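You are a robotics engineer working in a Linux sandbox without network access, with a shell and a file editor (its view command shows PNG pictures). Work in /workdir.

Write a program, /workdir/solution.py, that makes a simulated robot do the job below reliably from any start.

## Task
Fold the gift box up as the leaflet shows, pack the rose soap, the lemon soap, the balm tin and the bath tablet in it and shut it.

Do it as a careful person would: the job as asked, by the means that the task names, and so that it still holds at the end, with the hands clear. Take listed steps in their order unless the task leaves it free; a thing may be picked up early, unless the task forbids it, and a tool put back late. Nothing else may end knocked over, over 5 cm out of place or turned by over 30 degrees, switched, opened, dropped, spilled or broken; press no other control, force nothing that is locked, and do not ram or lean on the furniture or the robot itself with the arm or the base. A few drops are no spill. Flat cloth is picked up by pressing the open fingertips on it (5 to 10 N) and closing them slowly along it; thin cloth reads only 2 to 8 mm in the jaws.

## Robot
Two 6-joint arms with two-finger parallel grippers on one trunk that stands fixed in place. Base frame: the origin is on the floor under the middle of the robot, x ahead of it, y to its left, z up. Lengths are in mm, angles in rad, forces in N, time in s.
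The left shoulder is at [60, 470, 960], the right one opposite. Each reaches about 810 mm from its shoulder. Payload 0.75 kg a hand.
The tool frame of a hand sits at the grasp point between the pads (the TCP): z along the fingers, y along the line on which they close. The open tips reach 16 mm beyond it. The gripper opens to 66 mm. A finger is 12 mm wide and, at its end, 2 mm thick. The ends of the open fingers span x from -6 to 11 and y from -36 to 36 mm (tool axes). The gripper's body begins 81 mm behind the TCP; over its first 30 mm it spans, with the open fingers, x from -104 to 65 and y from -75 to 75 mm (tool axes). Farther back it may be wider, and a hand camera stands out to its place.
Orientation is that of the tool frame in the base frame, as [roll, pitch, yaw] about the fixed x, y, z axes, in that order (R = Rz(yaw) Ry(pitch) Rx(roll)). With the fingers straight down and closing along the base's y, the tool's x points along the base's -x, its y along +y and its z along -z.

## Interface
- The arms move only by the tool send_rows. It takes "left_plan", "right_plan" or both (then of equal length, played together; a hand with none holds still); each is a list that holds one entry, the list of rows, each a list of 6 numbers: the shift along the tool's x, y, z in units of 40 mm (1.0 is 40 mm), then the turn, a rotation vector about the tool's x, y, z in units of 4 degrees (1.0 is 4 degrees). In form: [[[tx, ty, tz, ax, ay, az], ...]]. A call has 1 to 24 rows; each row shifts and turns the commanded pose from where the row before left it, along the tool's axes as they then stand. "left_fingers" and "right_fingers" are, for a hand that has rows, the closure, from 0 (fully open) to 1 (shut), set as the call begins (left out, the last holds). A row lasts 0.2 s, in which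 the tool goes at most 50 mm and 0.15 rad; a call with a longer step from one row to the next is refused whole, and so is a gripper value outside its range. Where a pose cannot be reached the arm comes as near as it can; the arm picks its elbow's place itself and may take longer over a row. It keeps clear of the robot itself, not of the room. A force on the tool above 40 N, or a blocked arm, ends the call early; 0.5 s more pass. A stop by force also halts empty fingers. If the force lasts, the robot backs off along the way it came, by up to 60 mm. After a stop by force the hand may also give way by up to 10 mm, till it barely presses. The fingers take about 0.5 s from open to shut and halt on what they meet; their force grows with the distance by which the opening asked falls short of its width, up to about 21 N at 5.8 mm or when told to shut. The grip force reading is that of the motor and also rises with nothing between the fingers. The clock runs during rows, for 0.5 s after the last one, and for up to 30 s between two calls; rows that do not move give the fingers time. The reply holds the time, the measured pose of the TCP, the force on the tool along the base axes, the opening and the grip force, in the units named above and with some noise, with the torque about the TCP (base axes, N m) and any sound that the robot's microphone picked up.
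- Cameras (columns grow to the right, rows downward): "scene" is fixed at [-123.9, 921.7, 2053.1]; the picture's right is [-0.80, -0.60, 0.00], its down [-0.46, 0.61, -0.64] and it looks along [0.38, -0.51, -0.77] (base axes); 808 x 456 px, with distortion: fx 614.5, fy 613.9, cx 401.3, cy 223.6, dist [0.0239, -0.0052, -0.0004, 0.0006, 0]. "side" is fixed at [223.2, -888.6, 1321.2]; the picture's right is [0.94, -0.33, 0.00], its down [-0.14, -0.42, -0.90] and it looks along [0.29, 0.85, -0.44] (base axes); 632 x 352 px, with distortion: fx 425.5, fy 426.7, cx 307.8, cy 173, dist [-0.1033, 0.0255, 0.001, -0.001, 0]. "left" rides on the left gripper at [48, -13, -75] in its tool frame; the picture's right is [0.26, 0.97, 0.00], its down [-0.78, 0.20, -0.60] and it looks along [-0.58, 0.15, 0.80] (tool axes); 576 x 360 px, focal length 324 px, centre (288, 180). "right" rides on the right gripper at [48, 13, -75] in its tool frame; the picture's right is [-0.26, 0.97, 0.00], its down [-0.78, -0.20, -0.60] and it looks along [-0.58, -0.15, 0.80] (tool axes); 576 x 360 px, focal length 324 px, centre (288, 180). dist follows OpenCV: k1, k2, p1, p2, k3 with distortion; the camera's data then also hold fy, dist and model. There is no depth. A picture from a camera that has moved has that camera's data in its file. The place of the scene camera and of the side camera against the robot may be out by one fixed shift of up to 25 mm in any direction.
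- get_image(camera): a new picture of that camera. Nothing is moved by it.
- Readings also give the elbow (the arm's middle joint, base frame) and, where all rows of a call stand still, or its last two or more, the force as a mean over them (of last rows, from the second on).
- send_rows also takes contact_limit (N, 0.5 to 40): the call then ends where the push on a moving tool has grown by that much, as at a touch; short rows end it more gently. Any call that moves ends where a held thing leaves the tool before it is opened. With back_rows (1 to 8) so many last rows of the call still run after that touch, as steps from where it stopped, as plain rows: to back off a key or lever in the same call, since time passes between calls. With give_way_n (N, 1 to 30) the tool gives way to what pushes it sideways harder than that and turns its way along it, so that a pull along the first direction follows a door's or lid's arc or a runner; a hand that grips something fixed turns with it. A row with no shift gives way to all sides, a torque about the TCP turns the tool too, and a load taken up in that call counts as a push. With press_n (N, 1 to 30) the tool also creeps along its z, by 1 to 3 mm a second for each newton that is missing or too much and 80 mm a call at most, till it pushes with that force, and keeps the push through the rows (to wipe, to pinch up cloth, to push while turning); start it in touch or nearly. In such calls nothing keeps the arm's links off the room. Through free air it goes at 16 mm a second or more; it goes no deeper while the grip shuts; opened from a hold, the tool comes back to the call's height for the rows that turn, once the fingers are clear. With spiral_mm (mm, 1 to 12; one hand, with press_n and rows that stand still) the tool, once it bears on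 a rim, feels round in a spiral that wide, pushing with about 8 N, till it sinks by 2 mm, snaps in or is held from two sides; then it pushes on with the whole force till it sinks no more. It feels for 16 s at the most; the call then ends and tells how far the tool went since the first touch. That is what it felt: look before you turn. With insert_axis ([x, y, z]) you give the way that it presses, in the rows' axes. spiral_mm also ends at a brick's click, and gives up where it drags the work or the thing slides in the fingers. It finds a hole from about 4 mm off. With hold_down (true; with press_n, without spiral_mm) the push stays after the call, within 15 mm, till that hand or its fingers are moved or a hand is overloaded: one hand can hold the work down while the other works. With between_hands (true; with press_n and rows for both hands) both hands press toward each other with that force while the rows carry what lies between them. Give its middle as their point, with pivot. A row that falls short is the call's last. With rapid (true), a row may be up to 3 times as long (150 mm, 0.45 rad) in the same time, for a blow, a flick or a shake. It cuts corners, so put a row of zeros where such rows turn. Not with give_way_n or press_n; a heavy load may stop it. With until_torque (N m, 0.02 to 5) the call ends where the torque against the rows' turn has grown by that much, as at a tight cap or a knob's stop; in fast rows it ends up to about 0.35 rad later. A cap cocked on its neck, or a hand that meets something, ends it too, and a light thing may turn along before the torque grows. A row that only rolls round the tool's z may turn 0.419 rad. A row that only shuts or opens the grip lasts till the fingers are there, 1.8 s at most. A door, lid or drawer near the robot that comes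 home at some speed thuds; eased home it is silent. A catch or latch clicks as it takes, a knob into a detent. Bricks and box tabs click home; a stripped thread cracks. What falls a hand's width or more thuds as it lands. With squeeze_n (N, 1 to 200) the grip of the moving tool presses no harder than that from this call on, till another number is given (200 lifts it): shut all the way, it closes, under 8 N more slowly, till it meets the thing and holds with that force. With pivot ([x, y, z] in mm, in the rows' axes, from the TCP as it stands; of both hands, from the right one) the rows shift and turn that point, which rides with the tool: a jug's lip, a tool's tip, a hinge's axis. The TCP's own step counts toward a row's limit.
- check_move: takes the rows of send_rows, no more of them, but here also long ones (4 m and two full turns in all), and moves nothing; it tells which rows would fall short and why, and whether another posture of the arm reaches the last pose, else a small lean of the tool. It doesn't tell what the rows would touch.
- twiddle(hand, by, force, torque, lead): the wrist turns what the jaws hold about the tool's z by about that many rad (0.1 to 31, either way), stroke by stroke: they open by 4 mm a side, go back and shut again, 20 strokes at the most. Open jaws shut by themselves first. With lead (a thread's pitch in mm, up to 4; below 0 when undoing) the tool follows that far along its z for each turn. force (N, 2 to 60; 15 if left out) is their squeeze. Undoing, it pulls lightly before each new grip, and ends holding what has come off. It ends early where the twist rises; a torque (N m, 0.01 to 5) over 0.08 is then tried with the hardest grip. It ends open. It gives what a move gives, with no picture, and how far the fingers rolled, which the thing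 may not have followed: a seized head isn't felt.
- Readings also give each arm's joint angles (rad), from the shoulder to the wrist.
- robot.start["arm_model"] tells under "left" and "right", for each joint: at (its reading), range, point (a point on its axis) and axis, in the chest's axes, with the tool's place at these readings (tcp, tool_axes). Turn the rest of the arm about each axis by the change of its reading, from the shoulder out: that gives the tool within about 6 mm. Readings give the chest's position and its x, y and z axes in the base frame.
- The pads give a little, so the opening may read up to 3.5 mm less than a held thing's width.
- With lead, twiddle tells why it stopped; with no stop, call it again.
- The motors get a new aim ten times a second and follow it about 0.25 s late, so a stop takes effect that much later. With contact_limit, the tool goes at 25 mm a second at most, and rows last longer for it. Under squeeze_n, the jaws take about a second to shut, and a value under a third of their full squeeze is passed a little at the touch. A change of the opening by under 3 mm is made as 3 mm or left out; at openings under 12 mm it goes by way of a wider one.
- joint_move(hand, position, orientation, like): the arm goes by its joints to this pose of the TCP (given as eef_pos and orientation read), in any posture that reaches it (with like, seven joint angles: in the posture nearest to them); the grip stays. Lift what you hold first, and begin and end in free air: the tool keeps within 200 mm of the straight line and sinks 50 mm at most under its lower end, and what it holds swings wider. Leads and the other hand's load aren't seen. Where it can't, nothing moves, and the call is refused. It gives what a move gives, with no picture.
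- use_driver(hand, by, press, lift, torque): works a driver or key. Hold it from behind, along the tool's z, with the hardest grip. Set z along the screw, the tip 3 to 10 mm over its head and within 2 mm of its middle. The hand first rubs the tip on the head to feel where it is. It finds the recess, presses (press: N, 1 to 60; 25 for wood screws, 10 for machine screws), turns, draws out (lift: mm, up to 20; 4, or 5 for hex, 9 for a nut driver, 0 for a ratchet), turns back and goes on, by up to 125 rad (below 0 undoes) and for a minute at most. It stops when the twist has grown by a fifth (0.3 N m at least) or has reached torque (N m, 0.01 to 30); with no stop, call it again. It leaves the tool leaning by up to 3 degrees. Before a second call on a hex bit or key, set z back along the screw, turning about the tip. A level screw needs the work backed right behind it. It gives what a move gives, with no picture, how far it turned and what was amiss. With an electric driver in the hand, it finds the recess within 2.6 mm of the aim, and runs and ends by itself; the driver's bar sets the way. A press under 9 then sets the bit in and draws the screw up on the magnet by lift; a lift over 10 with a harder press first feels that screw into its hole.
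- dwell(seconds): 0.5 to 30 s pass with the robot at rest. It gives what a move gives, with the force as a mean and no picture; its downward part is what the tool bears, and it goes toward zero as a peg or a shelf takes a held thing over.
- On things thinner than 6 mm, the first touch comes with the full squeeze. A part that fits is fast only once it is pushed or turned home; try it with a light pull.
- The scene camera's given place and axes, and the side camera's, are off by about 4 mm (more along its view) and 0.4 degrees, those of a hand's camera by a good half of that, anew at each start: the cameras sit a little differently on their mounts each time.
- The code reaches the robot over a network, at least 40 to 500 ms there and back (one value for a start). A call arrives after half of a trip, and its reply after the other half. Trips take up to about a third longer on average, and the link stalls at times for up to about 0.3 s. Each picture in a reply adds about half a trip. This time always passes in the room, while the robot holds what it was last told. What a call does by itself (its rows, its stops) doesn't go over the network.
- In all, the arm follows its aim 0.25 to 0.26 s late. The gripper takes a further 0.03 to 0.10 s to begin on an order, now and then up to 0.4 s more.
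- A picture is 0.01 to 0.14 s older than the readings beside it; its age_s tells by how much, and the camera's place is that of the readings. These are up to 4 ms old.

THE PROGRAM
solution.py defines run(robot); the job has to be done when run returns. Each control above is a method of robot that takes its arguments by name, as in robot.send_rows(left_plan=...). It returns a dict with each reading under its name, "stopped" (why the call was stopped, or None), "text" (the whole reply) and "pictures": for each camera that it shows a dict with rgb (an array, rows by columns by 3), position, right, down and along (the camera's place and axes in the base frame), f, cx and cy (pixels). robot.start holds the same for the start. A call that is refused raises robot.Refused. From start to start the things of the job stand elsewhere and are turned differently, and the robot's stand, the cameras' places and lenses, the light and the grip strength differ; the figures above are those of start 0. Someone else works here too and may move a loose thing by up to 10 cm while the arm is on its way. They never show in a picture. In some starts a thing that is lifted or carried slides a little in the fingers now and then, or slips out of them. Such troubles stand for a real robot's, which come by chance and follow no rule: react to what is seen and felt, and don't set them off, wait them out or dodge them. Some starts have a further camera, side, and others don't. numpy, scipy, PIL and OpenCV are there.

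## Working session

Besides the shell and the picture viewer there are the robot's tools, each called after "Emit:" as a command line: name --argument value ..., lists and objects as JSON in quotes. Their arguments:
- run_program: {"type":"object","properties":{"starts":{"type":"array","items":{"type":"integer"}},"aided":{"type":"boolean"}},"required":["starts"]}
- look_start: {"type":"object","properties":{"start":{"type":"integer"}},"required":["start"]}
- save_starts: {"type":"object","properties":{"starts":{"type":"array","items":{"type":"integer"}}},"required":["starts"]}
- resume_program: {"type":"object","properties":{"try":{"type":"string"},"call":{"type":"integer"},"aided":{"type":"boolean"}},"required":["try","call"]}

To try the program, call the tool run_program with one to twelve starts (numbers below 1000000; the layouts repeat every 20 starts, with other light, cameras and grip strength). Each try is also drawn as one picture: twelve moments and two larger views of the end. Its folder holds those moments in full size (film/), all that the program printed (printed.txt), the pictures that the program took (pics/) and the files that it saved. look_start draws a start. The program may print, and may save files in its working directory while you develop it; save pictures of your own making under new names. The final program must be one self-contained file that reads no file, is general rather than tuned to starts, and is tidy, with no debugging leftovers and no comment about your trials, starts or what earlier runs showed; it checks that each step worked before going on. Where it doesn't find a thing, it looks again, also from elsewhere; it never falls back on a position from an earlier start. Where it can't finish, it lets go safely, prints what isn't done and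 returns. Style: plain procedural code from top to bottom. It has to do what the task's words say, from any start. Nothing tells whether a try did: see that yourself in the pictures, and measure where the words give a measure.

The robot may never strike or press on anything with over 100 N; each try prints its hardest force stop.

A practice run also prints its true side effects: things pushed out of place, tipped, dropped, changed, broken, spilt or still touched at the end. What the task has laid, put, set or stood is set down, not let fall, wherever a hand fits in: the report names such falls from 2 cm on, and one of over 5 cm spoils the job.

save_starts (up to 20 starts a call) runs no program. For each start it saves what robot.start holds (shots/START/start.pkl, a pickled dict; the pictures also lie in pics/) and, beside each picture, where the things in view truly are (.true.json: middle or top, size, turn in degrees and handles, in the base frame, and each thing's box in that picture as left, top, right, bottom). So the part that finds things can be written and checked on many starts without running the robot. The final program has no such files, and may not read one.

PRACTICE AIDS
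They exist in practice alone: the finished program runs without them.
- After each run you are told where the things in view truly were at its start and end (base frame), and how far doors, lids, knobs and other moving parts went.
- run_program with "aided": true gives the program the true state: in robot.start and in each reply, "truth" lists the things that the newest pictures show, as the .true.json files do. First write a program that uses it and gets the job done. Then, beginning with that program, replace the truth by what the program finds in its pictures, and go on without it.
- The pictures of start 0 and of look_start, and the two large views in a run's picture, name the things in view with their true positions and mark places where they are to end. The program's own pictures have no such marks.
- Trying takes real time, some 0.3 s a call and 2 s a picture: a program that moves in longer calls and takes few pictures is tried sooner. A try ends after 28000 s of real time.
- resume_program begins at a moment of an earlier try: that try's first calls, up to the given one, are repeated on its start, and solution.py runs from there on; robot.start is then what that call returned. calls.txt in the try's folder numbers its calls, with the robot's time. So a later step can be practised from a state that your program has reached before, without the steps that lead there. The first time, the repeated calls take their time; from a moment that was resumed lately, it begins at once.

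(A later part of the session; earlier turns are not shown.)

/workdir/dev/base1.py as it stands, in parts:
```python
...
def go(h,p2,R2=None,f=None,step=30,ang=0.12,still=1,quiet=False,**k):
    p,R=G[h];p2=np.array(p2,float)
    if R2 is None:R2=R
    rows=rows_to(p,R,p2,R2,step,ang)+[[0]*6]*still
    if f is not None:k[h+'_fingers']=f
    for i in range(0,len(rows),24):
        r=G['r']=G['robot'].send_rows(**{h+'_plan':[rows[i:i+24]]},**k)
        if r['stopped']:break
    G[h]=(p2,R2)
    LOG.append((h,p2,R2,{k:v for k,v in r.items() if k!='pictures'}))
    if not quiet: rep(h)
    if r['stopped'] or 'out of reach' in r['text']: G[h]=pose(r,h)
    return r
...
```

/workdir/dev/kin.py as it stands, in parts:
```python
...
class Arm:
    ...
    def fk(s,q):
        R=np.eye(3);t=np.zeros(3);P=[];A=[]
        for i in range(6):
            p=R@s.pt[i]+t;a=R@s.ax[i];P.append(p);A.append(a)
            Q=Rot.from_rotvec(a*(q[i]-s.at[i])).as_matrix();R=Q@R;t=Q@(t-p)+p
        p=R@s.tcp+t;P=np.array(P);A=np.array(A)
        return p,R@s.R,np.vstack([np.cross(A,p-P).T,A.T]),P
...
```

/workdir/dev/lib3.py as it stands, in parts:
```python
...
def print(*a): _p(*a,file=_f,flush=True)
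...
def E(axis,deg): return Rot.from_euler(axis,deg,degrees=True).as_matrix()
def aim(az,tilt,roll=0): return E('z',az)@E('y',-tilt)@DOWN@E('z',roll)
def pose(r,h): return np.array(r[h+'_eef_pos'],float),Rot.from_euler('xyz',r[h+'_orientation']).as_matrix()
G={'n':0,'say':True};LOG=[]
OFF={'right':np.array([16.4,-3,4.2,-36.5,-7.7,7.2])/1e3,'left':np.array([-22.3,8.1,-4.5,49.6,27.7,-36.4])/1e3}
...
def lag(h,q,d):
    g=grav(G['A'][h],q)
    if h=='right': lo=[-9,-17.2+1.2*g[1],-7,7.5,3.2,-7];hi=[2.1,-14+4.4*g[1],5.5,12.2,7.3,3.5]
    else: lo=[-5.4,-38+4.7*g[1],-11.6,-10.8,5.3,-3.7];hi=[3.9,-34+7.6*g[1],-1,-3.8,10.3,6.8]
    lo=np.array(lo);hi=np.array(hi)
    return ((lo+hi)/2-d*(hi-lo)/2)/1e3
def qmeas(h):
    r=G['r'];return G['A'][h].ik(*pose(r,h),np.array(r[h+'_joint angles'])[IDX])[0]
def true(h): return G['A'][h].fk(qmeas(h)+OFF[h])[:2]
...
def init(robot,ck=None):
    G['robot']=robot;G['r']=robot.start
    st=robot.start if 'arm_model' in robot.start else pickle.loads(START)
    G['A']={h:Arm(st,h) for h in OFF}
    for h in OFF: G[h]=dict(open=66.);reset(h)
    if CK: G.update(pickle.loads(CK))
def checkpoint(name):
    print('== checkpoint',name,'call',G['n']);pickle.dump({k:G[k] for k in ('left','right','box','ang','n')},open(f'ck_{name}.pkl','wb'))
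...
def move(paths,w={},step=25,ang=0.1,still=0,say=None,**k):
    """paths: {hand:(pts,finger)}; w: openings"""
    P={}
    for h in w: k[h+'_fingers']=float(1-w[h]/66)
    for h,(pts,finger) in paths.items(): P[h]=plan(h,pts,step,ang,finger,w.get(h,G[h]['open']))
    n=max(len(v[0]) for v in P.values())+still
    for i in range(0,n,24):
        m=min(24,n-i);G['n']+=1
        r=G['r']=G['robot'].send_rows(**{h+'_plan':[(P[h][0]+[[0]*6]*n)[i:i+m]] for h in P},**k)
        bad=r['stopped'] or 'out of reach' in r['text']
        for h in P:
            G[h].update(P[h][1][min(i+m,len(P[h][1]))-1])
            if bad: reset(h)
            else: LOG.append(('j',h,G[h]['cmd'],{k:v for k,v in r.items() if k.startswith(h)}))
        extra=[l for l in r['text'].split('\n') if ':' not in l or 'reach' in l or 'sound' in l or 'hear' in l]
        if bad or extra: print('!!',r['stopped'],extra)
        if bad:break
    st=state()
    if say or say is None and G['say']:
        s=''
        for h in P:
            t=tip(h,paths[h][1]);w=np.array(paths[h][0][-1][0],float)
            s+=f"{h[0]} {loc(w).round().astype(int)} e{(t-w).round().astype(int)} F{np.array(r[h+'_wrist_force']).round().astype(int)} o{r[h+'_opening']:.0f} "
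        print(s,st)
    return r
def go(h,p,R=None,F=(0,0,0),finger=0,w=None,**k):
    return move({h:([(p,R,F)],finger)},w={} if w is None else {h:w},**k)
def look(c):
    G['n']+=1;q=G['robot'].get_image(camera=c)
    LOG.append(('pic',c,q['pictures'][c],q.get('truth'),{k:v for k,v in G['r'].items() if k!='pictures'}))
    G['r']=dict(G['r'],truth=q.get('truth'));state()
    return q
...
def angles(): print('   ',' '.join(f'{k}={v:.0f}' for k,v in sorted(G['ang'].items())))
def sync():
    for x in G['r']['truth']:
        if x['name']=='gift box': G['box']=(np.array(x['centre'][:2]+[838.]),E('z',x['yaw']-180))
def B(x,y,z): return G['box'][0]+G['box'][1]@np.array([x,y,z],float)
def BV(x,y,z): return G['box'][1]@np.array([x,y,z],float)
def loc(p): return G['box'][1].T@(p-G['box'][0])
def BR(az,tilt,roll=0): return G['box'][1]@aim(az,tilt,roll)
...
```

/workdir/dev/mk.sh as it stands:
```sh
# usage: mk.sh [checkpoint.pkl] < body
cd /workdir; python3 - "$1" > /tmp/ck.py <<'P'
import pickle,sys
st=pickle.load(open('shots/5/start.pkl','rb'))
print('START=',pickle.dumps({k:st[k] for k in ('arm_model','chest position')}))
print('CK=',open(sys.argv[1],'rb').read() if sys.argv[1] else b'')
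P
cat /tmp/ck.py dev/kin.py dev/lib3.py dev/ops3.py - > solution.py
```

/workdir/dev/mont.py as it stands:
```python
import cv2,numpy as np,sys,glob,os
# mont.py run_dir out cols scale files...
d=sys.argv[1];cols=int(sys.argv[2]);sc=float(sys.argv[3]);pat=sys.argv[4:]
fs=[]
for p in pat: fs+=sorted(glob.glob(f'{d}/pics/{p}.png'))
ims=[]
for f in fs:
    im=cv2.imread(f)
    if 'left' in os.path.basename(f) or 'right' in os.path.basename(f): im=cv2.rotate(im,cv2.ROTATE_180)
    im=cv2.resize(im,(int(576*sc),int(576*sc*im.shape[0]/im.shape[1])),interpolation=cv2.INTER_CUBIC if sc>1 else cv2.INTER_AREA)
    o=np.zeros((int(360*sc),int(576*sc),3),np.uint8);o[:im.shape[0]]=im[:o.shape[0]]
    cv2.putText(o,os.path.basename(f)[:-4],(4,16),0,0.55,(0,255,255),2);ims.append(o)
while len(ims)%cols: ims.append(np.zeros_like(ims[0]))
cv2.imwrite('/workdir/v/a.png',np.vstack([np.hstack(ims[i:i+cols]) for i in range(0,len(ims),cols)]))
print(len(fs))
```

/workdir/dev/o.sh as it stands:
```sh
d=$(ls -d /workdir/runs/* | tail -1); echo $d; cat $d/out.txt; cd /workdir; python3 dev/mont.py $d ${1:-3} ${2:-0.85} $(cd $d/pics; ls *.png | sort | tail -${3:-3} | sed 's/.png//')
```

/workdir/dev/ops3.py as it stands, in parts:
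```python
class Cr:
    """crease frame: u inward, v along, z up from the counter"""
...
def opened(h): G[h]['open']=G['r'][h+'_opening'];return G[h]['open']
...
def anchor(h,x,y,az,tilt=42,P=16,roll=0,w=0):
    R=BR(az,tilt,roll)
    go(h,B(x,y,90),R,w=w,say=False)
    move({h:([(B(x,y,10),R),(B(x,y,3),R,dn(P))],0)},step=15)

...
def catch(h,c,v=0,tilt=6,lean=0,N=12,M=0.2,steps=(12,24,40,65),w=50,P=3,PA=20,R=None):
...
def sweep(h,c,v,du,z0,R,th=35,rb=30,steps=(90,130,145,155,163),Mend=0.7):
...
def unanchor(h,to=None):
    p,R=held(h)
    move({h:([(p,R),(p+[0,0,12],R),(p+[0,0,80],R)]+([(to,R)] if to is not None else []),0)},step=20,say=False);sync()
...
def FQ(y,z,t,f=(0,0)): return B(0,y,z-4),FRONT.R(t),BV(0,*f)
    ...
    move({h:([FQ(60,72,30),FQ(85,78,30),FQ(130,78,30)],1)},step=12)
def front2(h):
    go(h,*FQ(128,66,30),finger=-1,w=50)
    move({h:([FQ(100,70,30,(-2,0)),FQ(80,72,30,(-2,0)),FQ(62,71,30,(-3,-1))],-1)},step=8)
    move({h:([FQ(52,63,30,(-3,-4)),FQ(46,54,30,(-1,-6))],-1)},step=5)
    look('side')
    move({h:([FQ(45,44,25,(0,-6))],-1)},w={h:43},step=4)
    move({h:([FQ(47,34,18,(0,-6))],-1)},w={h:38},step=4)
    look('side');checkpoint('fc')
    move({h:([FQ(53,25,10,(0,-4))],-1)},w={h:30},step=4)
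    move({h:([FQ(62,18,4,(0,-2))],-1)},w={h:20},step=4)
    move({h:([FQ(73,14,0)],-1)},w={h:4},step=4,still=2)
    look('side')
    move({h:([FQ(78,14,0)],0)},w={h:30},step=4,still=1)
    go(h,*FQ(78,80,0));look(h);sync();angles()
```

```bash
cd /workdir && sh dev/o.sh 2 1 4
```

```text
/workdir/runs/048_start5
r [ -2 -29   8] e[-3  1  1] F[ 4  5 13] o0  | 380,-84 y2 
l [  0 172  -4] e[-2  0  0] F[2 6 1] o45 r [ -2 -29   8] e[-3  0  1] F[ 3 -3 15] o0  | 380,-85 y2 
z0 -4.4 du -0.3
l [  0 169  10] e[-1  0  2] F[-1 12  0] o45 r [ -2 -29   8] e[-3  0  1] F[ 3 -4 15] o0  | 380,-85 y2 iw=7 wt=7 fw=4 
l [  0 159  26] e[-1 -1  2] F[-3 14  4] o45 r [ -2 -29   8] e[-3  0  1] F[ 2 -4 16] o0  | 380,-85 y2 iw=15 wt=31 fw=-0 
l [  0 150  33] e[-1 -3  4] F[-2 10  7] o45 r [ -2 -29   8] e[-3  0  1] F[ 2 -2 14] o0  | 380,-85 y2 wt=48 
l [  0 142  37] e[-1 -4  4] F[0 8 7] o44 r [ -2 -29   8] e[-3  0  1] F[ 1 -3 14] o0  | 380,-85 y2 wt=61 
l [  0 174  30] e[ 0 -3  1] F[ 2 -4  0] o44 r [ -2 -29   8] e[-3  0  1] F[ 1  2 14] o0  | 380,-85 y2 iw=-0 wt=28 
== checkpoint fcatch call 104
l [  0 176   0] e[0 0 1] F[1 0 2] o24  | 380,-85 y2 wt=26 
l [  0 150  30] e[-1 -4  3] F[ 1  0 -4] o24  | 380,-85 y2 iw=4 wt=41 fw=11 
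l [ 0 68 71] e[-3 -1  0] F[-3  6  0] o24  | 380,-85 y2 iw=6 wt=48 fw=75 rfe=87 lfe=87 
l [ 0 48 56] e[-4 -2 -2] F[-2  3  3] o24  | 380,-85 y2 iw=11 wt=64 fw=86 rfe=92 lfe=92 
l [  0 130  74] e[ 0 -1  2] F[ 3 -4  0] o24  | 380,-85 y2 iw=1 wt=31 fw=43 lfe=85 rfe=85 
== checkpoint fa call 110
l [  0 128  62] e[ 0 -1  2] F[ 3 -3 -1] o50  | 380,-85 y2 fw=39 
l [ 0 62 67] e[-5 -2  1] F[-2  5  2] o50  | 380,-85 y2 fw=62 
l [ 0 46 50] e[-4 -8 20] F[-3  4 17] o49  | 380,-85 y2 wt=51 fw=88 rfe=90 lfe=90 
l [ 0 45 40] e[-4 -6 22] F[-6  6 20] o42  | 380,-85 y2 wt=59 fw=91 rfe=97 lfe=97 
l [ 0 47 30] e[-4 -7 24] F[-5  6 21] o37  | 380,-86 y2 iw=-0 wt=74 rfe=109 lfe=109 
== checkpoint fc call 117
l [ 0 53 21] e[-4 -8 27] F[-6  7 20] o30  | 380,-86 y2 wt=77 rfe=115 lfe=115 
l [ 0 62 14] e[ -4 -10  29] F[-7  9 20] o21  | 380,-86 y2 iw=2 fw=93 rfe=124 lfe=123 
l [ 0 73 10] e[ -3 -12  32] F[-6  7 18] o3  | 380,-86 y2 iw=4 
l [ 0 78 10] e[-1 -8 32] F[-1 -1 13] o30  | 380,-86 y2 iw=8 lfe=125 rfe=127 
l [ 0 78 76] e[ 0 -2  3] F[-4  7 -2] o30  | 380,-86 y2 iw=1 wt=45 fw=60 lfe=85 rfe=86 
    fw=60 iw=1 lbe=92 lfe=85 ls=84 rbe=88 rfe=86 rs=84 wt=45
== checkpoint front call 124
4
```

```bash
cd /workdir && python3 - <<'E'
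s=open('dev/ops3.py').read()
i=s.index('def front2(')
s=s[:i]+'''def chain(fw,phi,r=30,off=1.5):
    e=lambda a:np.array([np.cos(np.radians(a)),np.sin(np.radians(a))])
    return np.array([81.5,1.5])+43.1*e(fw)+6.6*e(fw+min(0.85*phi,90))+r*e(fw+phi)+off*e(fw+phi-90),e(fw+phi+90)
def front2(h,r=30):
    fw,ph=G['ang']['fw'],G['ang']['wt']+G['ang']['iw']
    def Q(fw,phi,t,F,off=1.5):
        p,n=chain(fw,phi,r,off);return FQ(*p,t,n*F*[phi<=90,1])
    p,R,_=Q(fw,ph,30,0,16)
    go(h,p+[0,0,30],R,finger=-1,w=50,say=False);go(h,p,R,finger=-1)
    move({h:([Q(fw,ph,30,0),Q(60,ph+8,30,2),Q(75,ph+16,30,3),Q(87,ph+28,30,3)],-1)},step=8)
    move({h:([Q(89,75,28,5),Q(90,92,20,6)],-1)},step=5,w={h:43})
    look('side');checkpoint('fb')
    for phi,t in ((110,8),(125,0),(145,0),(165,0),(180,0)):
        p=chain(90,phi,r)[0]
        move({h:([Q(90,phi,t,5)],-1)},w={h:(83-p[0])/np.cos(np.radians(t))},step=4,ang=0.07)
    look('side');checkpoint('fc')
    move({h:([FQ(78,14,0)],0)},w={h:2},step=4,still=2)
    move({h:([FQ(78,14,0)],0)},w={h:30},step=4,still=1)
    go(h,*FQ(78,80,0));look(h);sync();angles()
'''
open('dev/ops3.py','w').write(s)
E
sh dev/mk.sh runs/048_start5/ck_fa.pkl <<'E'
def run(robot):
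    init(robot);look('scene');sync()
    front2('left');checkpoint('front')
E
```

```text
(no output)
```

Emit:
resume_program --try "048_start5" --call 110 --aided true

```text
start 5: the program ran to its end; ended at 241 s after 16 calls; force stops 0; side effects: guest box is still touched; picture: runs/049_start5/film.png
truly, at the start (base frame, mm): gift box middle [410.0, -100.0, 839.0], turned 180.0 degrees; rose soap middle [441.0, 216.0, 847.0], turned -105.0 degrees; gift box inside top [410.0, -102.0, 841.0], turned 180.0 degrees; lemon soap middle [341.0, 139.0, 847.0], turned -80.0 degrees; balm tin middle [426.0, 142.0, 847.0], turned -7.0 degrees; bath tablet middle [355.0, 224.0, 847.0], turned -4.0 degrees; gift box right front ear middle [312.0, 5.0, 839.0], turned to -0.0 degrees (shut 90.0, open 0.0); gift box right side middle [312.0, -100.0, 839.0], turned to 0.0 degrees (shut 90.0, open 0.0); gift box front wall middle [410.0, 3.0, 839.0], turned to -0.0 degrees (shut 90.0, open 0.0); gift box wall top middle [410.0, 28.0, 839.0], turned to 0.0 degrees (shut 90.0, open 0.0); gift box inner wall middle [410.0, 52.0, 839.0], turned to 0.0 degrees (shut 90.0, open 0.0); gift box right back ear middle [312.0, -203.0, 839.0], turned to 0.0 degrees (shut 90.0, open 0.0); UV steriliser start button middle [543.0, 300.0, 868.0], slid to -0.0 (shut 0.0, open 2.0); gift box back wall middle [410.0, -204.0, 839.0], turned to -0.0 degrees (shut 90.0, open 0.0); gift box left front ear middle [508.0, 5.0, 839.0], turned to -0.0 degrees (shut 90.0, open 0.0); gift box left side middle [508.0, -100.0, 839.0], turned to 0.0 degrees (shut 90.0, open 0.0)
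truly, at the end (base frame, mm): gift box middle [381.0, -88.0, 839.0], turned -179.0 degrees; rose soap middle [441.0, 216.0, 847.0], turned -105.0 degrees; gift box inside top [381.0, -90.0, 841.0], turned -179.0 degrees; lemon soap middle [341.0, 139.0, 847.0], turned -80.0 degrees; balm tin middle [426.0, 142.0, 847.0], turned -7.0 degrees; bath tablet middle [355.0, 224.0, 847.0], turned -4.0 degrees; gift box inner wall middle [380.0, 3.0, 893.0], turned to 49.3 degrees (shut 90.0, open 0.0); gift box right back ear middle [329.0, -168.0, 863.0], turned to 87.7 degrees (shut 90.0, open 0.0); gift box wall top middle [380.0, 20.0, 877.0], turned to 41.3 degrees (shut 90.0, open 0.0); gift box left back ear middle [436.0, -165.0, 862.0], turned to 91.5 degrees (shut 90.0, open 0.0); gift box back wall middle [383.0, -191.0, 840.0], turned to 0.0 degrees (shut 90.0, open 0.0); gift box right side middle [303.0, -89.0, 861.0], turned to 85.9 degrees (shut 90.0, open 0.0); gift box front wall middle [380.0, 7.0, 857.0], turned to 52.1 degrees (shut 90.0, open 0.0); gift box left side middle [459.0, -87.0, 861.0], turned to 87.2 degrees (shut 90.0, open 0.0); gift box right front ear middle [329.0, -8.0, 863.0], turned to 85.3 degrees (shut 90.0, open 0.0); gift box lid middle [384.0, -289.0, 840.0], turned to -0.1 degrees (shut 90.0, open 0.0)
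truly, parts that move: gift box right front ear turns from 90 (shut) to 0 (open) degrees: -0 at the start, -0 to 99 on the way, 85.3 at the end; gift box right side turns from 90 (shut) to 0 (open) degrees: 0 at the start, 0 to 88.1 on the way, 85.9 at the end; gift box front wall turns from 90 (shut) to 0 (open) degrees: -0 at the start, -0 to 91.1 on the way, 52.1 at the end; gift box wall top turns from 90 (shut) to 0 (open) degrees: 0 at the start, 0 to 74.9 on the way, 41.3 at the end; gift box inner wall turns from 90 (shut) to 0 (open) degrees: 0 at the start, -0.3 to 94.7 on the way, 49.3 at the end; gift box right back ear turns from 90 (shut) to 0 (open) degrees: 0 at the start, 0 to 87.8 on the way, 87.7 at the end; UV steriliser start button slides from 0 (shut) to 2 (open) mm: -0 at the start, -0 to -0 on the way, -0 at the end; gift box back wall turns from 90 (shut) to 0 (open) degrees: -0 at the start, -0 to 0.1 on the way, 0 at the end
```

```bash
cd /workdir && sh dev/o.sh 2 1 4
```

```text
/workdir/runs/049_start5
l [  0 138  58] e[0 0 0] F[ 1 -1  1] o50  | 380,-85 y2 
l [ 0 54 62] e[-4  1 -3] F[-3  5  1] o50  | 380,-85 y2 wt=49 iw=5 fw=91 rfe=95 lfe=94 
l [ 0 45 42] e[-3  4 -2] F[-6  8  8] o43  | 380,-85 y2 wt=67 iw=25 rfe=99 lfe=99 
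== checkpoint fb call 116
l [ 0 46 32] e[-2  1  2] F[-4  7  6] o37  | 380,-85 y2 iw=37 rs=86 ls=86 
l [ 0 49 25] e[-2  0  3] F[-5  9  6] o34  | 380,-86 y2 wt=70 iw=48 rfe=96 lfe=96 
l [ 0 56 17] e[-1 -3 11] F[ 2 -3  6] o29  | 380,-86 y2 iw=52 
l [ 0 66 12] e[ 1 -3 16] F[ 1 -3  6] o19  | 381,-87 y1 wt=74 iw=67 rfe=93 lfe=93 
l [ 0 73 11] e[ 2 -4 17] F[ 1 -3  8] o12  | 381,-88 y1 iw=92 rs=88 ls=88 
== checkpoint fc call 122
l [ 0 78 10] e[ 2 -3 18] F[-1 -1 10] o11  | 381,-88 y1 iw=95 rfe=92 lfe=92 
l [ 0 78 10] e[ 3 -4 17] F[0 0 4] o30  | 381,-88 y1 wt=61 iw=74 fw=84 lfe=89 rfe=89 
l [ 0 78 76] e[1 0 2] F[-5  6 -1] o30  | 381,-88 y1 iw=49 wt=41 rs=86 fw=52 rfe=85 lfe=85 
    fw=52 iw=49 lbe=92 lfe=85 ls=88 rbe=88 rfe=85 rs=86 wt=41
== checkpoint front call 126
4
```

```bash
cd /workdir && sh dev/mk.sh runs/049_start5/ck_fb.pkl <<'E'
def run(robot):
    init(robot);look('scene');sync();h='left';r=31
    for phi,t in ((110,8),(125,0),(140,0),(155,0),(168,0),(180,0)):
        p=chain(90,phi,r)[0]
        move({h:([FQ(*p,t,(0,-12))],-1)},w={h:(84-p[0])/np.cos(np.radians(t))},step=4,ang=0.07)
    move({h:([FQ(78,13,0,(0,-10))],0)},w={h:0},step=4,still=2)
    checkpoint('fc');angles()
    move({h:([FQ(78,13,0,(0,-22))],0)},step=4,still=2);angles()
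    move({h:([FQ(78,16,0)],0)},w={h:30},step=4,still=1)
    go(h,*FQ(78,80,0));look(h);sync();angles();checkpoint('front');look('side')
E
```

```text
(no output)
```

Emit:
resume_program --try "049_start5" --call 116 --aided true

```text
start 5: the program ran to its end; ended at 245 s after 13 calls; force stops 0; side effects: none; picture: runs/050_start5/film.png
truly, at the start (base frame, mm): gift box middle [410.0, -100.0, 839.0], turned 180.0 degrees; rose soap middle [441.0, 216.0, 847.0], turned -105.0 degrees; gift box inside top [410.0, -102.0, 841.0], turned 180.0 degrees; lemon soap middle [341.0, 139.0, 847.0], turned -80.0 degrees; balm tin middle [426.0, 142.0, 847.0], turned -7.0 degrees; bath tablet middle [355.0, 224.0, 847.0], turned -4.0 degrees; gift box right front ear middle [312.0, 5.0, 839.0], turned to -0.0 degrees (shut 90.0, open 0.0); gift box right side middle [312.0, -100.0, 839.0], turned to 0.0 degrees (shut 90.0, open 0.0); gift box front wall middle [410.0, 3.0, 839.0], turned to -0.0 degrees (shut 90.0, open 0.0); gift box wall top middle [410.0, 28.0, 839.0], turned to 0.0 degrees (shut 90.0, open 0.0); gift box inner wall middle [410.0, 52.0, 839.0], turned to 0.0 degrees (shut 90.0, open 0.0); gift box right back ear middle [312.0, -203.0, 839.0], turned to 0.0 degrees (shut 90.0, open 0.0); UV steriliser start button middle [543.0, 300.0, 868.0], slid to -0.0 (shut 0.0, open 2.0); gift box back wall middle [410.0, -204.0, 839.0], turned to -0.0 degrees (shut 90.0, open 0.0); gift box left front ear middle [508.0, 5.0, 839.0], turned to -0.0 degrees (shut 90.0, open 0.0); gift box left side middle [508.0, -100.0, 839.0], turned to 0.0 degrees (shut 90.0, open 0.0)
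truly, at the end (base frame, mm): gift box middle [379.0, -85.0, 839.0], turned -179.0 degrees; rose soap middle [441.0, 216.0, 847.0], turned -105.0 degrees; gift box inside top [379.0, -86.0, 841.0], turned -179.0 degrees; lemon soap middle [341.0, 139.0, 847.0], turned -80.0 degrees; balm tin middle [426.0, 142.0, 847.0], turned -7.0 degrees; bath tablet middle [355.0, 224.0, 847.0], turned -4.0 degrees; gift box wall top middle [377.0, -6.0, 883.0], turned to 79.1 degrees (shut 90.0, open 0.0); gift box right back ear middle [328.0, -165.0, 862.0], turned to 87.7 degrees (shut 90.0, open 0.0); gift box left back ear middle [433.0, -161.0, 861.0], turned to 91.4 degrees (shut 90.0, open 0.0); gift box back wall middle [381.0, -188.0, 839.0], turned to -0.0 degrees (shut 90.0, open 0.0); gift box inner wall middle [377.0, -10.0, 863.0], turned to 99.7 degrees (shut 90.0, open 0.0); gift box front wall middle [377.0, -3.0, 861.0], turned to 89.4 degrees (shut 90.0, open 0.0); gift box right side middle [302.0, -87.0, 861.0], turned to 88.5 degrees (shut 90.0, open 0.0); gift box left side middle [456.0, -83.0, 861.0], turned to 88.6 degrees (shut 90.0, open 0.0); gift box lid middle [384.0, -286.0, 839.0], turned to 0.0 degrees (shut 90.0, open 0.0); gift box right lid wing middle [296.0, -291.0, 840.0], turned to 0.0 degrees (shut 90.0, open 0.0)
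truly, parts that move: gift box right front ear turns from 90 (shut) to 0 (open) degrees: -0 at the start, -0 to 99 on the way, 89.5 at the end; gift box right side turns from 90 (shut) to 0 (open) degrees: 0 at the start, 0 to 90 on the way, 88.5 at the end; gift box front wall turns from 90 (shut) to 0 (open) degrees: -0 at the start, -0 to 91.1 on the way, 89.4 at the end; gift box wall top turns from 90 (shut) to 0 (open) degrees: 0 at the start, 0 to 97.3 on the way, 79.1 at the end; gift box inner wall turns from 90 (shut) to 0 (open) degrees: 0 at the start, 0 to 102.4 on the way, 99.7 at the end; gift box right back ear turns from 90 (shut) to 0 (open) degrees: 0 at the start, 0 to 87.8 on the way, 87.7 at the end; UV steriliser start button slides from 0 (shut) to 2 (open) mm: -0 at the start, -0 to -0 on the way, -0 at the end; gift box back wall turns from 90 (shut) to 0 (open) degrees: -0 at the start, -0 to -0 on the way, -0 at the end
```

```bash
cd /workdir && sh dev/o.sh 2 1 2
```

```text
/workdir/runs/050_start5
l [ 0 45 31] e[ -4   7 -18] F[-2  4  3] o40  | 380,-85 y2 wt=93 iw=44 rfe=93 rs=90 ls=90 
l [ 0 49 24] e[ -5   3 -17] F[-3  5  2] o36  | 380,-85 y2 fw=88 wt=97 rfe=90 
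l [ 0 54 18] e[ -5   1 -12] F[ 4 -9  2] o30  | 380,-85 y2 iw=51 
!! stopped in row 2 (left hand): the held thing left the tool; the commanded pose is now the measured one []
l [ 0 60 13] e[-4  1 -8] F[-2  2 -1] o23  | 380,-86 y2 iw=61 
l [ 0 67 11] e[-4 -1 -5] F[ 3 -8  3] o18  | 379,-86 y2 iw=80 wt=84 
!! stopped in row 2 (left hand): the held thing left the tool; the commanded pose is now the measured one []
l [ 0 73 10] e[-5  2 -4] F[ 1 -1  1] o10  | 378,-84 y1 iw=102 wt=76 
l [ 0 78  9] e[-6  4 -4] F[-5  6  6] o8  | 378,-84 y1 wt=78 
== checkpoint fc call 124
    fw=88 iw=102 lbe=92 lfe=99 ls=90 rbe=88 rfe=90 rs=90 wt=78
l [ 0 78  9] e[-5  4 -4] F[-4  4 21] o8  | 378,-84 y1 fw=90 
    fw=90 iw=102 lbe=92 lfe=99 ls=90 rbe=88 rfe=90 rs=90 wt=78
l [ 0 78 12] e[-2  1 -2] F[ 1 -1 -2] o30  | 379,-85 y1 iw=100 
l [ 0 78 76] e[-1 -1  6] F[-5  7 -1] o30  | 379,-85 y1 
    fw=90 iw=100 lbe=92 lfe=99 ls=90 rbe=88 rfe=90 rs=90 wt=78
== checkpoint front call 128
2
```

View /workdir/v/a.png

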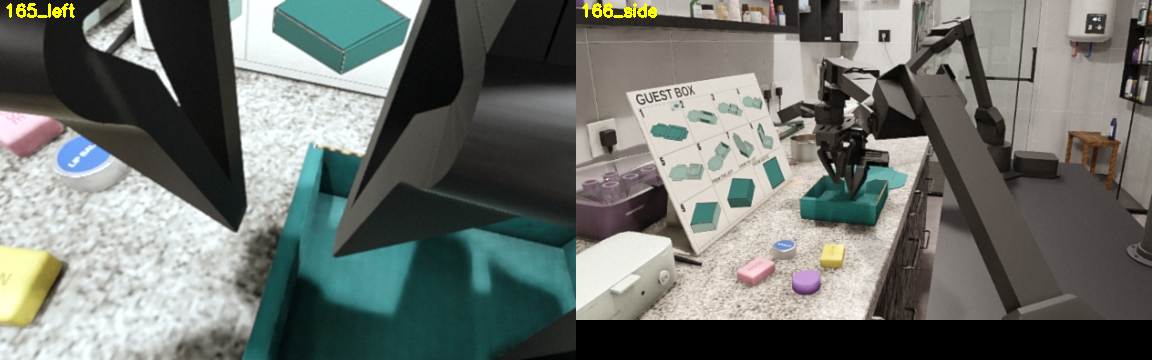

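```bash
cd /workdir && python3 - <<'E'
import pickle
st=pickle.load(open('shots/5/start.pkl','rb'))
print(st['text'][:1500]); print([k for k in st])
E
ls runs/050*/ runs/050*/pics; cat runs/050*/printed.txt | head
```

```text
time_s: 0.0
left_eef_pos: [334.2, 251.4, 1043.9]
left_orientation: [3.129, -0.016, 3.138]
left_wrist_force: [-0.3, 0.5, -0.4]
left_torque: [-0.01, -0.06, 0.0]
left_opening: 66.0
left_gripper_force: 0.0
left_joint angles: [0.674, -0.014, 0.0, 1.642, 0.0, 1.534, 0.668]
left_elbow: [103.0, 435.9, 1261.0]
right_eef_pos: [284.9, -40.8, 1041.9]
right_orientation: [-3.122, -0.01, -3.136]
right_wrist_force: [0.5, 0.2, -0.7]
right_torque: [0.01, -0.01, 0.05]
right_opening: 66.0
right_gripper_force: 0.0
right_joint angles: [1.087, 0.485, 0.0, 0.941, 0.002, 1.74, 1.08]
right_elbow: [149.1, -300.1, 1197.9]
chest position: [0.1, -0.2, 959.8]
chest axes: [[1.0, 0.0, 0.0], [0.0, 1.0, 0.0], [0.0, 0.0, 1.0]]
['stopped', 'text', 'time_s', 'left_eef_pos', 'left_orientation', 'left_wrist_force', 'left_torque', 'left_opening', 'left_gripper_force', 'left_joint angles', 'left_elbow', 'right_eef_pos', 'right_orientation', 'right_wrist_force', 'right_torque', 'right_opening', 'right_gripper_force', 'right_joint angles', 'right_elbow', 'chest position', 'chest axes', 'pictures', 'arm_model']
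runs/050_start5/:
calls.txt
ck_fc.pkl
ck_front.pkl
film
film.png
out.txt
pics
printed.txt
solution.py

runs/050_start5/pics:
152_side.json
152_side.png
153_scene.json
153_scene.png
165_left.json
165_left.png
166_side.json
166_side.png
```

```bash
cd /workdir && python3 - <<'E'
s=open('dev/lib3.py').read()
s=s.replace("extra=[l for l in r['text'].split('\\n') if ':' not in l or 'reach' in l or 'sound' in l or 'hear' in l]","extra=[l for l in r['text'].split('\\n') if not l.startswith(('left','right','time','chest','truth'))]")
open('dev/lib3.py','w').write(s)
E
cat >> dev/ops3.py <<'E'
def thing(n): return [x for x in G['r']['truth'] if x['name']==n][0]
def carry(h,to,yaw=0,lean=0):
    R=BR(-90,0,-90);R=G['box'][1]@E('x',-lean)@aim(-90,0,-90)
    go(h,B(0,78.3,90),R,w=40,say=False);go(h,B(0,78.3,22),R,step=15)
    go(h,B(0,78.3,22),R,w=0,still=2)
    Q=E('z',yaw)@G['box'][1].T;p=np.array([*to,838.])+Q@BV(0,78.3,22)
    go(h,p,Q@R,step=12);go(h,p,w=40,still=1,say=False);go(h,p+[0,0,70],say=False);look('scene');sync();print(G['box'][0])
def pack(h,name,sx,sy,lean=12):
    x=thing(name);c=np.array(x['centre'],float);c[2]=838;yaw=(x['yaw']+90+90)%180-90 if 'soap' in name else 0
    R=E('z',yaw)@E('x',-lean)@aim(0,0,90);R2=G['box'][1]@E('x',-lean)@aim(0,0,90);d=np.array([0,-np.sin(np.radians(lean))*8,0])
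    go(h,c+[0,0,70],R,w=66,say=False);go(h,c+d+[0,0,2],R,step=15)
    r=go(h,c+d+[0,0,2],R,still=4,squeeze_n=10,**{h+'_fingers':1});w=opened(h)
    move({h:([(c+[0,0,70],R),(B(sx*30,sy*30,70),R2),(B(sx*30,sy*30,15)+d,R2),(B(sx*30,sy*30,4)+d,R2)],0)},step=20)
    go(h,B(sx*30,sy*30,4)+d,R2,w=w+12,still=2,squeeze_n=200,say=False);go(h,B(sx*30,sy*30,80),R2,say=False);look('scene')
    print(name,loc(np.array(thing(name)['centre'])),thing(name)['yaw'])
E
sh dev/mk.sh runs/050_start5/ck_front.pkl <<'E'
def run(robot):
    init(robot);look('scene');sync()
    unanchor('right',B(0,-300,200))
    carry('left',(395,5))
    go('left',B(-60,250,200),say=False);look('scene');T=G['r']['truth']
    for n,sx,sy in (('balm tin',1,-1),('lemon soap',-1,-1),('rose soap',1,1),('bath tablet',-1,1)):
        G['r']['truth']=T;pack('left',n,sx,sy)
    carry('left',(400,110))
    checkpoint('packed');look('side')
E
```

```text
(no output)
```

Emit:
resume_program --try "050_start5" --call 128 --aided true

```text
start 5: the program ran to its end; ended at 337 s after 47 calls; force stops 0; side effects: none; picture: runs/051_start5/film.png
truly, at the start (base frame, mm): gift box middle [410.0, -100.0, 839.0], turned 180.0 degrees; rose soap middle [441.0, 216.0, 847.0], turned -105.0 degrees; gift box inside top [410.0, -102.0, 841.0], turned 180.0 degrees; lemon soap middle [341.0, 139.0, 847.0], turned -80.0 degrees; balm tin middle [426.0, 142.0, 847.0], turned -7.0 degrees; bath tablet middle [355.0, 224.0, 847.0], turned -4.0 degrees; gift box right front ear middle [312.0, 5.0, 839.0], turned to -0.0 degrees (shut 90.0, open 0.0); gift box right side middle [312.0, -100.0, 839.0], turned to 0.0 degrees (shut 90.0, open 0.0); gift box front wall middle [410.0, 3.0, 839.0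], turned to -0.0 degrees (shut 90.0, open 0.0); gift box wall top middle [410.0, 28.0, 839.0], turned to 0.0 degrees (shut 90.0, open 0.0); gift box inner wall middle [410.0, 52.0, 839.0], turned to 0.0 degrees (shut 90.0, open 0.0); gift box right back ear middle [312.0, -203.0, 839.0], turned to 0.0 degrees (shut 90.0, open 0.0); UV steriliser start button middle [543.0, 300.0, 868.0], slid to -0.0 (shut 0.0, open 2.0); gift box back wall middle [410.0, -204.0, 839.0], turned to -0.0 degrees (shut 90.0, open 0.0); gift box left front ear middle [508.0, 5.0, 839.0], turned to -0.0 degrees (shut 90.0, open 0.0); gift box left side middle [508.0, -100.0, 839.0], turned to 0.0 degrees (shut 90.0, open 0.0)
truly, at the end (base frame, mm): gift box middle [398.0, 101.0, 839.0], turned 180.0 degrees; rose soap middle [428.0, 132.0, 850.0], turned -91.0 degrees; gift box inside top [398.0, 100.0, 841.0], turned 180.0 degrees; lemon soap middle [368.0, 70.0, 850.0], turned -90.0 degrees; balm tin middle [428.0, 69.0, 850.0], turned -8.0 degrees; bath tablet middle [368.0, 132.0, 850.0], turned -4.0 degrees; gift box wall top middle [398.0, 180.0, 883.0], turned to 80.5 degrees (shut 90.0, open 0.0); gift box inner wall middle [398.0, 176.0, 862.0], turned to 98.4 degrees (shut 90.0, open 0.0); gift box front wall middle [398.0, 183.0, 861.0], turned to 89.4 degrees (shut 90.0, open 0.0); gift box left side middle [475.0, 101.0, 861.0], turned to 88.6 degrees (shut 90.0, open 0.0); gift box right side middle [321.0, 101.0, 861.0], turned to 88.6 degrees (shut 90.0, open 0.0); gift box left back ear middle [450.0, 23.0, 861.0], turned to 91.3 degrees (shut 90.0, open 0.0); gift box right back ear middle [345.0, 22.0, 861.0], turned to 87.5 degrees (shut 90.0, open 0.0); UV steriliser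 start button middle [543.0, 300.0, 868.0], slid to -0.0 (shut 0.0, open 2.0); gift box back wall middle [398.0, -2.0, 840.0], turned to 0.3 degrees (shut 90.0, open 0.0); wax pot's bail middle [575.0, -430.0, 899.0], turned to -0.0 degrees (shut 0.0, open 180.0)
truly, parts that move: gift box right front ear turns from 90 (shut) to 0 (open) degrees: -0 at the start, -0 to 99 on the way, 89.5 at the end; gift box right side turns from 90 (shut) to 0 (open) degrees: 0 at the start, 0 to 90 on the way, 88.6 at the end; gift box front wall turns from 90 (shut) to 0 (open) degrees: -0 at the start, -0 to 91.1 on the way, 89.4 at the end; gift box wall top turns from 90 (shut) to 0 (open) degrees: 0 at the start, 0 to 97.3 on the way, 80.5 at the end; gift box inner wall turns from 90 (shut) to 0 (open) degrees: 0 at the start, 0 to 102.4 on the way, 98.4 at the end; gift box right back ear turns from 90 (shut) to 0 (open) degrees: 0 at the start, 0 to 87.8 on the way, 87.5 at the end; UV steriliser start button slides from 0 (shut) to 2 (open) mm: -0 at the start, -0 to -0 on the way, -0 at the end; gift box back wall turns from 90 (shut) to 0 (open) degrees: -0 at the start, -1.2 to 0.3 on the way, 0.3 at the end
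```

```bash
cd /workdir && sh dev/o.sh 2 1 2
```

```text
/workdir/runs/051_start5
l [ 0 78 22] e[1 0 5] F[ 2 -1  2] o40  | 379,-85 y1 
!! None ['heard: click, click']
l [ 0 78 22] e[-1  0  4] F[-3  4  0] o8  | 378,-88 y1 t1 wt=80 
l [ 19 168  22] e[-1 -3  5] F[ 3 -4  1] o8  | 395,0 y0 t1 
[394.   0. 838.]
l [ 32 140   2] e[ 0 -1  4] F[ 0 -1  2] o66  | 394,0 y0 
l [ 32 140   2] e[-2 -1  1] F[0 0 3] o40  | 394,0 y0 
l [ 30 -32   4] e[ 0 -4  9] F[1 0 1] o40  | 394,0 y0 
balm tin [ 31. -33.  12.] -7.0
l [-53 137   2] e[-1 -1  0] F[0 0 1] o66  | 394,0 y0 
l [-53 137   2] e[-2 -1 -1] F[0 0 2] o35  | 394,0 y0 
l [-30 -32   4] e[-1 -2  7] F[ 0 -2  1] o35  | 394,0 y0 
lemon soap [-30. -32.  12.] -90.0
l [ 47 214   2] e[-1 -3  0] F[1 0 2] o66  | 394,0 y0 
l [ 47 214   2] e[-2 -4 -1] F[2 0 6] o35  | 394,0 y0 
l [30 28  4] e[-1 -3  6] F[0 0 1] o35  | 394,0 y0 
rose soap [30. 30. 12.] -90.0
l [-39 222   2] e[-2 -2 -2] F[0 0 1] o66  | 394,0 y0 
l [-39 222   2] e[-3 -3 -3] F[0 1 4] o41  | 394,0 y0 
l [-30  28   4] e[-1 -1  4] F[ 1 -1  1] o41  | 394,0 y0 
bath tablet [-30.  30.  12.] -4.0
l [ 0 78 22] e[ 0 -1  4] F[ 0 -1  1] o40  | 394,0 y0 
l [ 0 78 22] e[ 0 -1  4] F[-1  0  5] o8  | 395,-3 y0 
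l [  6 188  22] e[-3 -7  5] F[ 3 -5  2] o8  | 398,101 y0 t1 
[398. 101. 838.]
== checkpoint packed call 174
2
```

```bash
cd /workdir && cat >> dev/ops3.py <<'E'
NWING=Cr(-72,-200,0,-90,34.5,'rlw');FWING=Cr(72,-200,180,90,34.5,'llw');FLAP=Cr(0,-278,90,90,34,'tf')
E
sh dev/mk.sh runs/051_start5/ck_packed.pkl <<'E'
def run(robot):
    init(robot);look('scene');sync()
    k=dict(th=30,rb=25,steps=(90,130,150,170),Mend=0.3)
    anchor('left',15,-188,-90,tilt=38,P=20,w=50)
    sweep('right',NWING,-50,*catch('right',NWING,-35,lean=20),**k)
    go('right',B(-60,-300,120),say=False);unanchor('left')
    anchor('left',-15,-188,-90,tilt=38,P=20,w=50)
    sweep('right',FWING,50,*catch('right',FWING,35,lean=20),**k)
    checkpoint('wings');look('side')
    go('right',B(0,-340,120),say=False);unanchor('left')
    anchor('left',0,-185,-90,tilt=38,P=20,w=50)
    du,z0,R=catch('right',FLAP,0,tilt=18,w=24)
    sweep('right',FLAP,0,du,z0,FLAP.R(22),**k)
    checkpoint('flap');look('side');print([x['name'] for x in G['r']['truth']])
E
```

```text
(no output)
```

Emit:
resume_program --try "051_start5" --call 174 --aided true

```text
start 5: the program ran to its end; ended at 448 s after 61 calls; force stops 1, the hardest at 40 N; side effects: guest box lid is still touched; picture: runs/052_start5/film.png
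truly, at the start (base frame, mm): gift box middle [410.0, -100.0, 839.0], turned 180.0 degrees; rose soap middle [441.0, 216.0, 847.0], turned -105.0 degrees; gift box inside top [410.0, -102.0, 841.0], turned 180.0 degrees; lemon soap middle [341.0, 139.0, 847.0], turned -80.0 degrees; balm tin middle [426.0, 142.0, 847.0], turned -7.0 degrees; bath tablet middle [355.0, 224.0, 847.0], turned -4.0 degrees; gift box right front ear middle [312.0, 5.0, 839.0], turned to -0.0 degrees (shut 90.0, open 0.0); gift box right side middle [312.0, -100.0, 839.0], turned to 0.0 degrees (shut 90.0, open 0.0); gift box front wall middle [410.0, 3.0, 839.0], turned to -0.0 degrees (shut 90.0, open 0.0); gift box wall top middle [410.0, 28.0, 839.0], turned to 0.0 degrees (shut 90.0, open 0.0); gift box inner wall middle [410.0, 52.0, 839.0], turned to 0.0 degrees (shut 90.0, open 0.0); gift box right back ear middle [312.0, -203.0, 839.0], turned to 0.0 degrees (shut 90.0, open 0.0); UV steriliser start button middle [543.0, 300.0, 868.0], slid to -0.0 (shut 0.0, open 2.0); gift box back wall middle [410.0, -204.0, 839.0], turned to -0.0 degrees (shut 90.0, open 0.0); gift box left front ear middle [508.0, 5.0, 839.0], turned to -0.0 degrees (shut 90.0, open 0.0); gift box left side middle [508.0, -100.0, 839.0], turned to 0.0 degrees (shut 90.0, open 0.0)
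truly, at the end (base frame, mm): gift box middle [402.0, 106.0, 839.0], turned -179.0 degrees; rose soap middle [432.0, 137.0, 850.0], turned -90.0 degrees; gift box inside top [403.0, 105.0, 841.0], turned -179.0 degrees; lemon soap middle [373.0, 74.0, 850.0], turned -89.0 degrees; balm tin middle [433.0, 74.0, 850.0], turned -6.0 degrees; bath tablet middle [372.0, 136.0, 850.0], turned -3.0 degrees; gift box lid middle [406.0, -95.0, 839.0], turned to 0.0 degrees (shut 90.0, open 0.0); gift box back wall middle [404.0, 3.0, 839.0], turned to -0.0 degrees (shut 90.0, open 0.0); gift box left lid wing middle [494.0, -96.0, 840.0], turned to 0.2 degrees (shut 90.0, open 0.0); gift box lid flap middle [407.0, -188.0, 840.0], turned to 0.1 degrees (shut 90.0, open 0.0); gift box right lid wing middle [317.0, -99.0, 840.0], turned to 0.2 degrees (shut 90.0, open 0.0); gift box left back ear middle [456.0, 29.0, 861.0], turned to 91.2 degrees (shut 90.0, open 0.0); gift box right back ear middle [351.0, 26.0, 861.0], turned to 87.5 degrees (shut 90.0, open 0.0); gift box left side middle [480.0, 107.0, 861.0], turned to 88.6 degrees (shut 90.0, open 0.0); gift box right side middle [325.0, 105.0, 861.0], turned to 88.6 degrees (shut 90.0, open 0.0); gift box leaflet middle [636.0, -16.0, 977.0], turned -90.0 degrees
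truly, parts that move: gift box right front ear turns from 90 (shut) to 0 (open) degrees: -0 at the start, -0 to -0 on the way, -0 at the end; gift box right side turns from 90 (shut) to 0 (open) degrees: 0 at the start, 0 to 88.6 on the way, 88.6 at the end; gift box front wall turns from 90 (shut) to 0 (open) degrees: -0 at the start, -0 to 89.6 on the way, 89.4 at the end; gift box wall top turns from 90 (shut) to 0 (open) degrees: 0 at the start, 0 to 80.8 on the way, 80.5 at the end; gift box inner wall turns from 90 (shut) to 0 (open) degrees: 0 at the start, 0 to 100.1 on the way, 98.4 at the end; gift box right back ear turns from 90 (shut) to 0 (open) degrees: 0 at the start, 0 to 87.7 on the way, 87.5 at the end; UV steriliser start button slides from 0 (shut) to 2 (open) mm: -0 at the start, -0 to -0 on the way, -0 at the end; gift box back wall turns from 90 (shut) to 0 (open) degrees: -0 at the start, -1.2 to 0.3 on the way, -0 at the end
```

```bash
cd /workdir && sh dev/o.sh 2 1 4
```

```text
/workdir/runs/052_start5
l [  15 -188    3] e[-3  2 -2] F[ 3 -1 24] o50  | 398,101 y0 
r [-106 -235    6] e[35 -6 19] F[ 0  0 -2] o50 l [  15 -188    3] e[-3  2 -2] F[10 -1 24] o50  | 398,101 y0 
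z0 5.7 du 35.4
r [ -70 -235   13] e[48 -8 31] F[ 0  1 -2] o50 l [  15 -188    3] e[-3  2 -2] F[ 7  3 22] o50  | 398,101 y0 
r [ -68 -235   20] e[48 -9 30] F[-1 -1 -2] o50 l [  15 -188    3] e[-3  2 -2] F[ 9  0 22] o50  | 398,101 y0 
r [ -63 -235   28] e[ 43 -12  26] F[ 0  0 -1] o50 l [  15 -188    3] e[-4  2 -2] F[ 7  3 20] o50  | 398,101 y0 
r [ -51 -235   37] e[ 31 -10  18] F[-3 -2  1] o50 l [  15 -188    3] e[-4  2 -2] F[ 9 -1 23] o50  | 398,101 y0 
r [ -79 -235   30] e[10  7 20] F[4 2 0] o50 l [  15 -188    3] e[-3  2 -2] F[ 4 -2 23] o50  | 398,101 y0 
r [ -16 -250   21] e[17 -5 12] F[-4 -2  2] o50  | 398,101 y0 
r [ -12 -250   13] e[16 -7 13] F[-3 -7  6] o50  | 398,101 y0 
    fw=90 iw=100 lbe=92 lfe=99 ls=90 rbe=88 rfe=90 rs=90 wt=80
l [ -15 -188    3] e[-4  2 -2] F[ 2  0 26] o50  | 398,101 y0 
r [ 106 -235    4] e[-29  32  11] F[-4 -2  0] o50 l [ -15 -188    3] e[-4  3 -1] F[-5 -2 23] o50  | 398,101 y0 
z0 4.0 du 28.7
r [  77 -235   11] e[-28  33  20] F[ 2  0 -2] o50 l [ -15 -188    3] e[-4  3 -1] F[-10   0  21] o50  | 398,101 y0 
r [  75 -235   18] e[-31  34  18] F[ 5  2 -2] o50 l [ -15 -188    3] e[-4  3 -1] F[-9  2 21] o50  | 398,101 y0 
r [  70 -235   26] e[-31  29  12] F[3 3 0] o50 l [ -15 -188    3] e[-4  3 -1] F[-7 -1 25] o50  | 398,101 y0 
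r [  58 -235   35] e[-23  23  10] F[ 2  2 -1] o50 l [ -15 -188    3] e[-4  3 -1] F[-6  0 23] o50  | 398,101 y0 
r [  85 -235   28] e[ 9  6 23] F[-4 -2  1] o50 l [ -15 -188    3] e[-4  2 -2] F[ 0  0 26] o50  | 398,101 y0 
r [  22 -250   19] e[-4 12 17] F[5 4 4] o50  | 398,101 y0 
r [  19 -250   11] e[ 1 14 24] F[ 0 -2 18] o50  | 398,101 y0 
    fw=90 iw=100 lbe=92 lfe=99 ls=90 rbe=88 rfe=90 rs=90 wt=80
== checkpoint wings call 213
l [   0 -185    3] e[ 0  5 -2] F[ 0  2 25] o50  | 398,101 y0 
r [   0 -312    4] e[-8 32 17] F[ 1  0 -1] o24 l [   0 -185    3] e[ 0  4 -2] F[ 0  9 25] o50  | 398,101 y0 
z0 3.8 du 32.5
r [   0 -279   11] e[-9 40 27] F[ 0 -2 -5] o24 l [   0 -185    3] e[ 0  4 -2] F[ 0  9 23] o50  | 398,101 y0 
r [   0 -277   18] e[-9 36 22] F[ 0 -4 -8] o24 l [   0 -185    3] e[ 0  4 -2] F[ 0 12 23] o50  | 398,101 y0 
r [   0 -272   26] e[-11  29  16] F[ 0 -4 -8] o24 l [   0 -185    3] e[ 0  4 -2] F[ 0 12 23] o50  | 398,101 y0 
r [   0 -260   35] e[-8 15 11] F[ -9 -17  -3] o24 l [   0 -185    3] e[ 1  4 -1] F[ 1  8 19] o50  | 398,101 y0 
r [   0 -287   28] e[ 9  7 20] F[ 4  2 -1] o24 l [   0 -185    3] e[ 1  5 -2] F[-1  1 23] o50  | 398,101 y0 
r [   0 -225   19] e[17 -1 35] F[-15 -29  18] o24  | 402,106 y1 
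!! stopped in row 3 (right hand): the force on the tool passed its limit at 40 N (the readings are from after the stop) (hand on the other arm); the commanded pose is now the measured one ['stops so far: 1, the hardest at 40 N', 'stopped in row 3 (right hand): the force on the tool passed its limit at 40 N (the readings are from after the stop) (hand on the other arm); the commanded pose is now the measured one']
r [   0 -221   11] e[20 -6 38] F[2 0 0] o24  | 402,106 y1 
!! None ['stops so far: 1, the hardest at 40 N']
    fw=90 iw=100 lbe=92 lfe=99 ls=90 rbe=88 rfe=90 rs=90 wt=80
== checkpoint flap call 234
['gift box', 'rose soap', 'gift box inside', 'lemon soap', 'balm tin', 'bath tablet', 'gift box lid', 'gift box back wall', 'gift box left lid wing', 'gift box lid flap', 'gift box right lid wing', 'gift box left back ear', 'gift box right back ear', 'gift box left side', 'gift box right side', 'gift box leaflet']
4
```

```bash
cd /workdir && python3 - <<'E'
s=open('dev/lib3.py').read()
s=s.replace("        extra=[l for l in r['text'].split('\\n') if not l.startswith(('left','right','time','chest','truth'))]","        if r['stopped']:\n            for h in set(OFF)-set(P): G[h]['cmd']=pose(r,h)\n        extra=[l for l in r['text'].split('\\n') if not l.startswith(('left','right','time','chest','truth','stop'))]")
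s+='''
def resync(h):
    q=qmeas(h);G[h].update(cmd=G['A'][h].fk(q-lag(h,q,G[h]['d']))[:2],want=true(h),q=q+OFF[h])
'''
open('dev/lib3.py','w').write(s)
E
sh dev/mk.sh runs/051_start5/ck_packed.pkl <<'E'
def run(robot):
    init(robot);look('scene');sync();resync('right')
    k=dict(th=30,rb=25,steps=(90,130,150,170),Mend=0.3)
    anchor('left',15,-188,-90,tilt=38,P=20,w=50)
    sweep('right',NWING,-50,*catch('right',NWING,-35,lean=20),**k)
    if G['ang'].get('rlw',0)<30: return
    go('right',B(-60,-300,120),say=False);unanchor('left')
    anchor('left',-15,-188,-90,tilt=38,P=20,w=50)
    sweep('right',FWING,50,*catch('right',FWING,35,lean=20),**k)
    checkpoint('wings');look('side')
    go('right',B(0,-340,120),say=False);unanchor('left')
    anchor('left',0,-180,-90,tilt=38,P=20,w=50)
    du,z0,R=catch('right',FLAP,0,tilt=18,w=24)
    sweep('right',FLAP,0,du,z0,FLAP.R(30),**k)
    checkpoint('flap');look('side')
E
```

```text
(no output)
```

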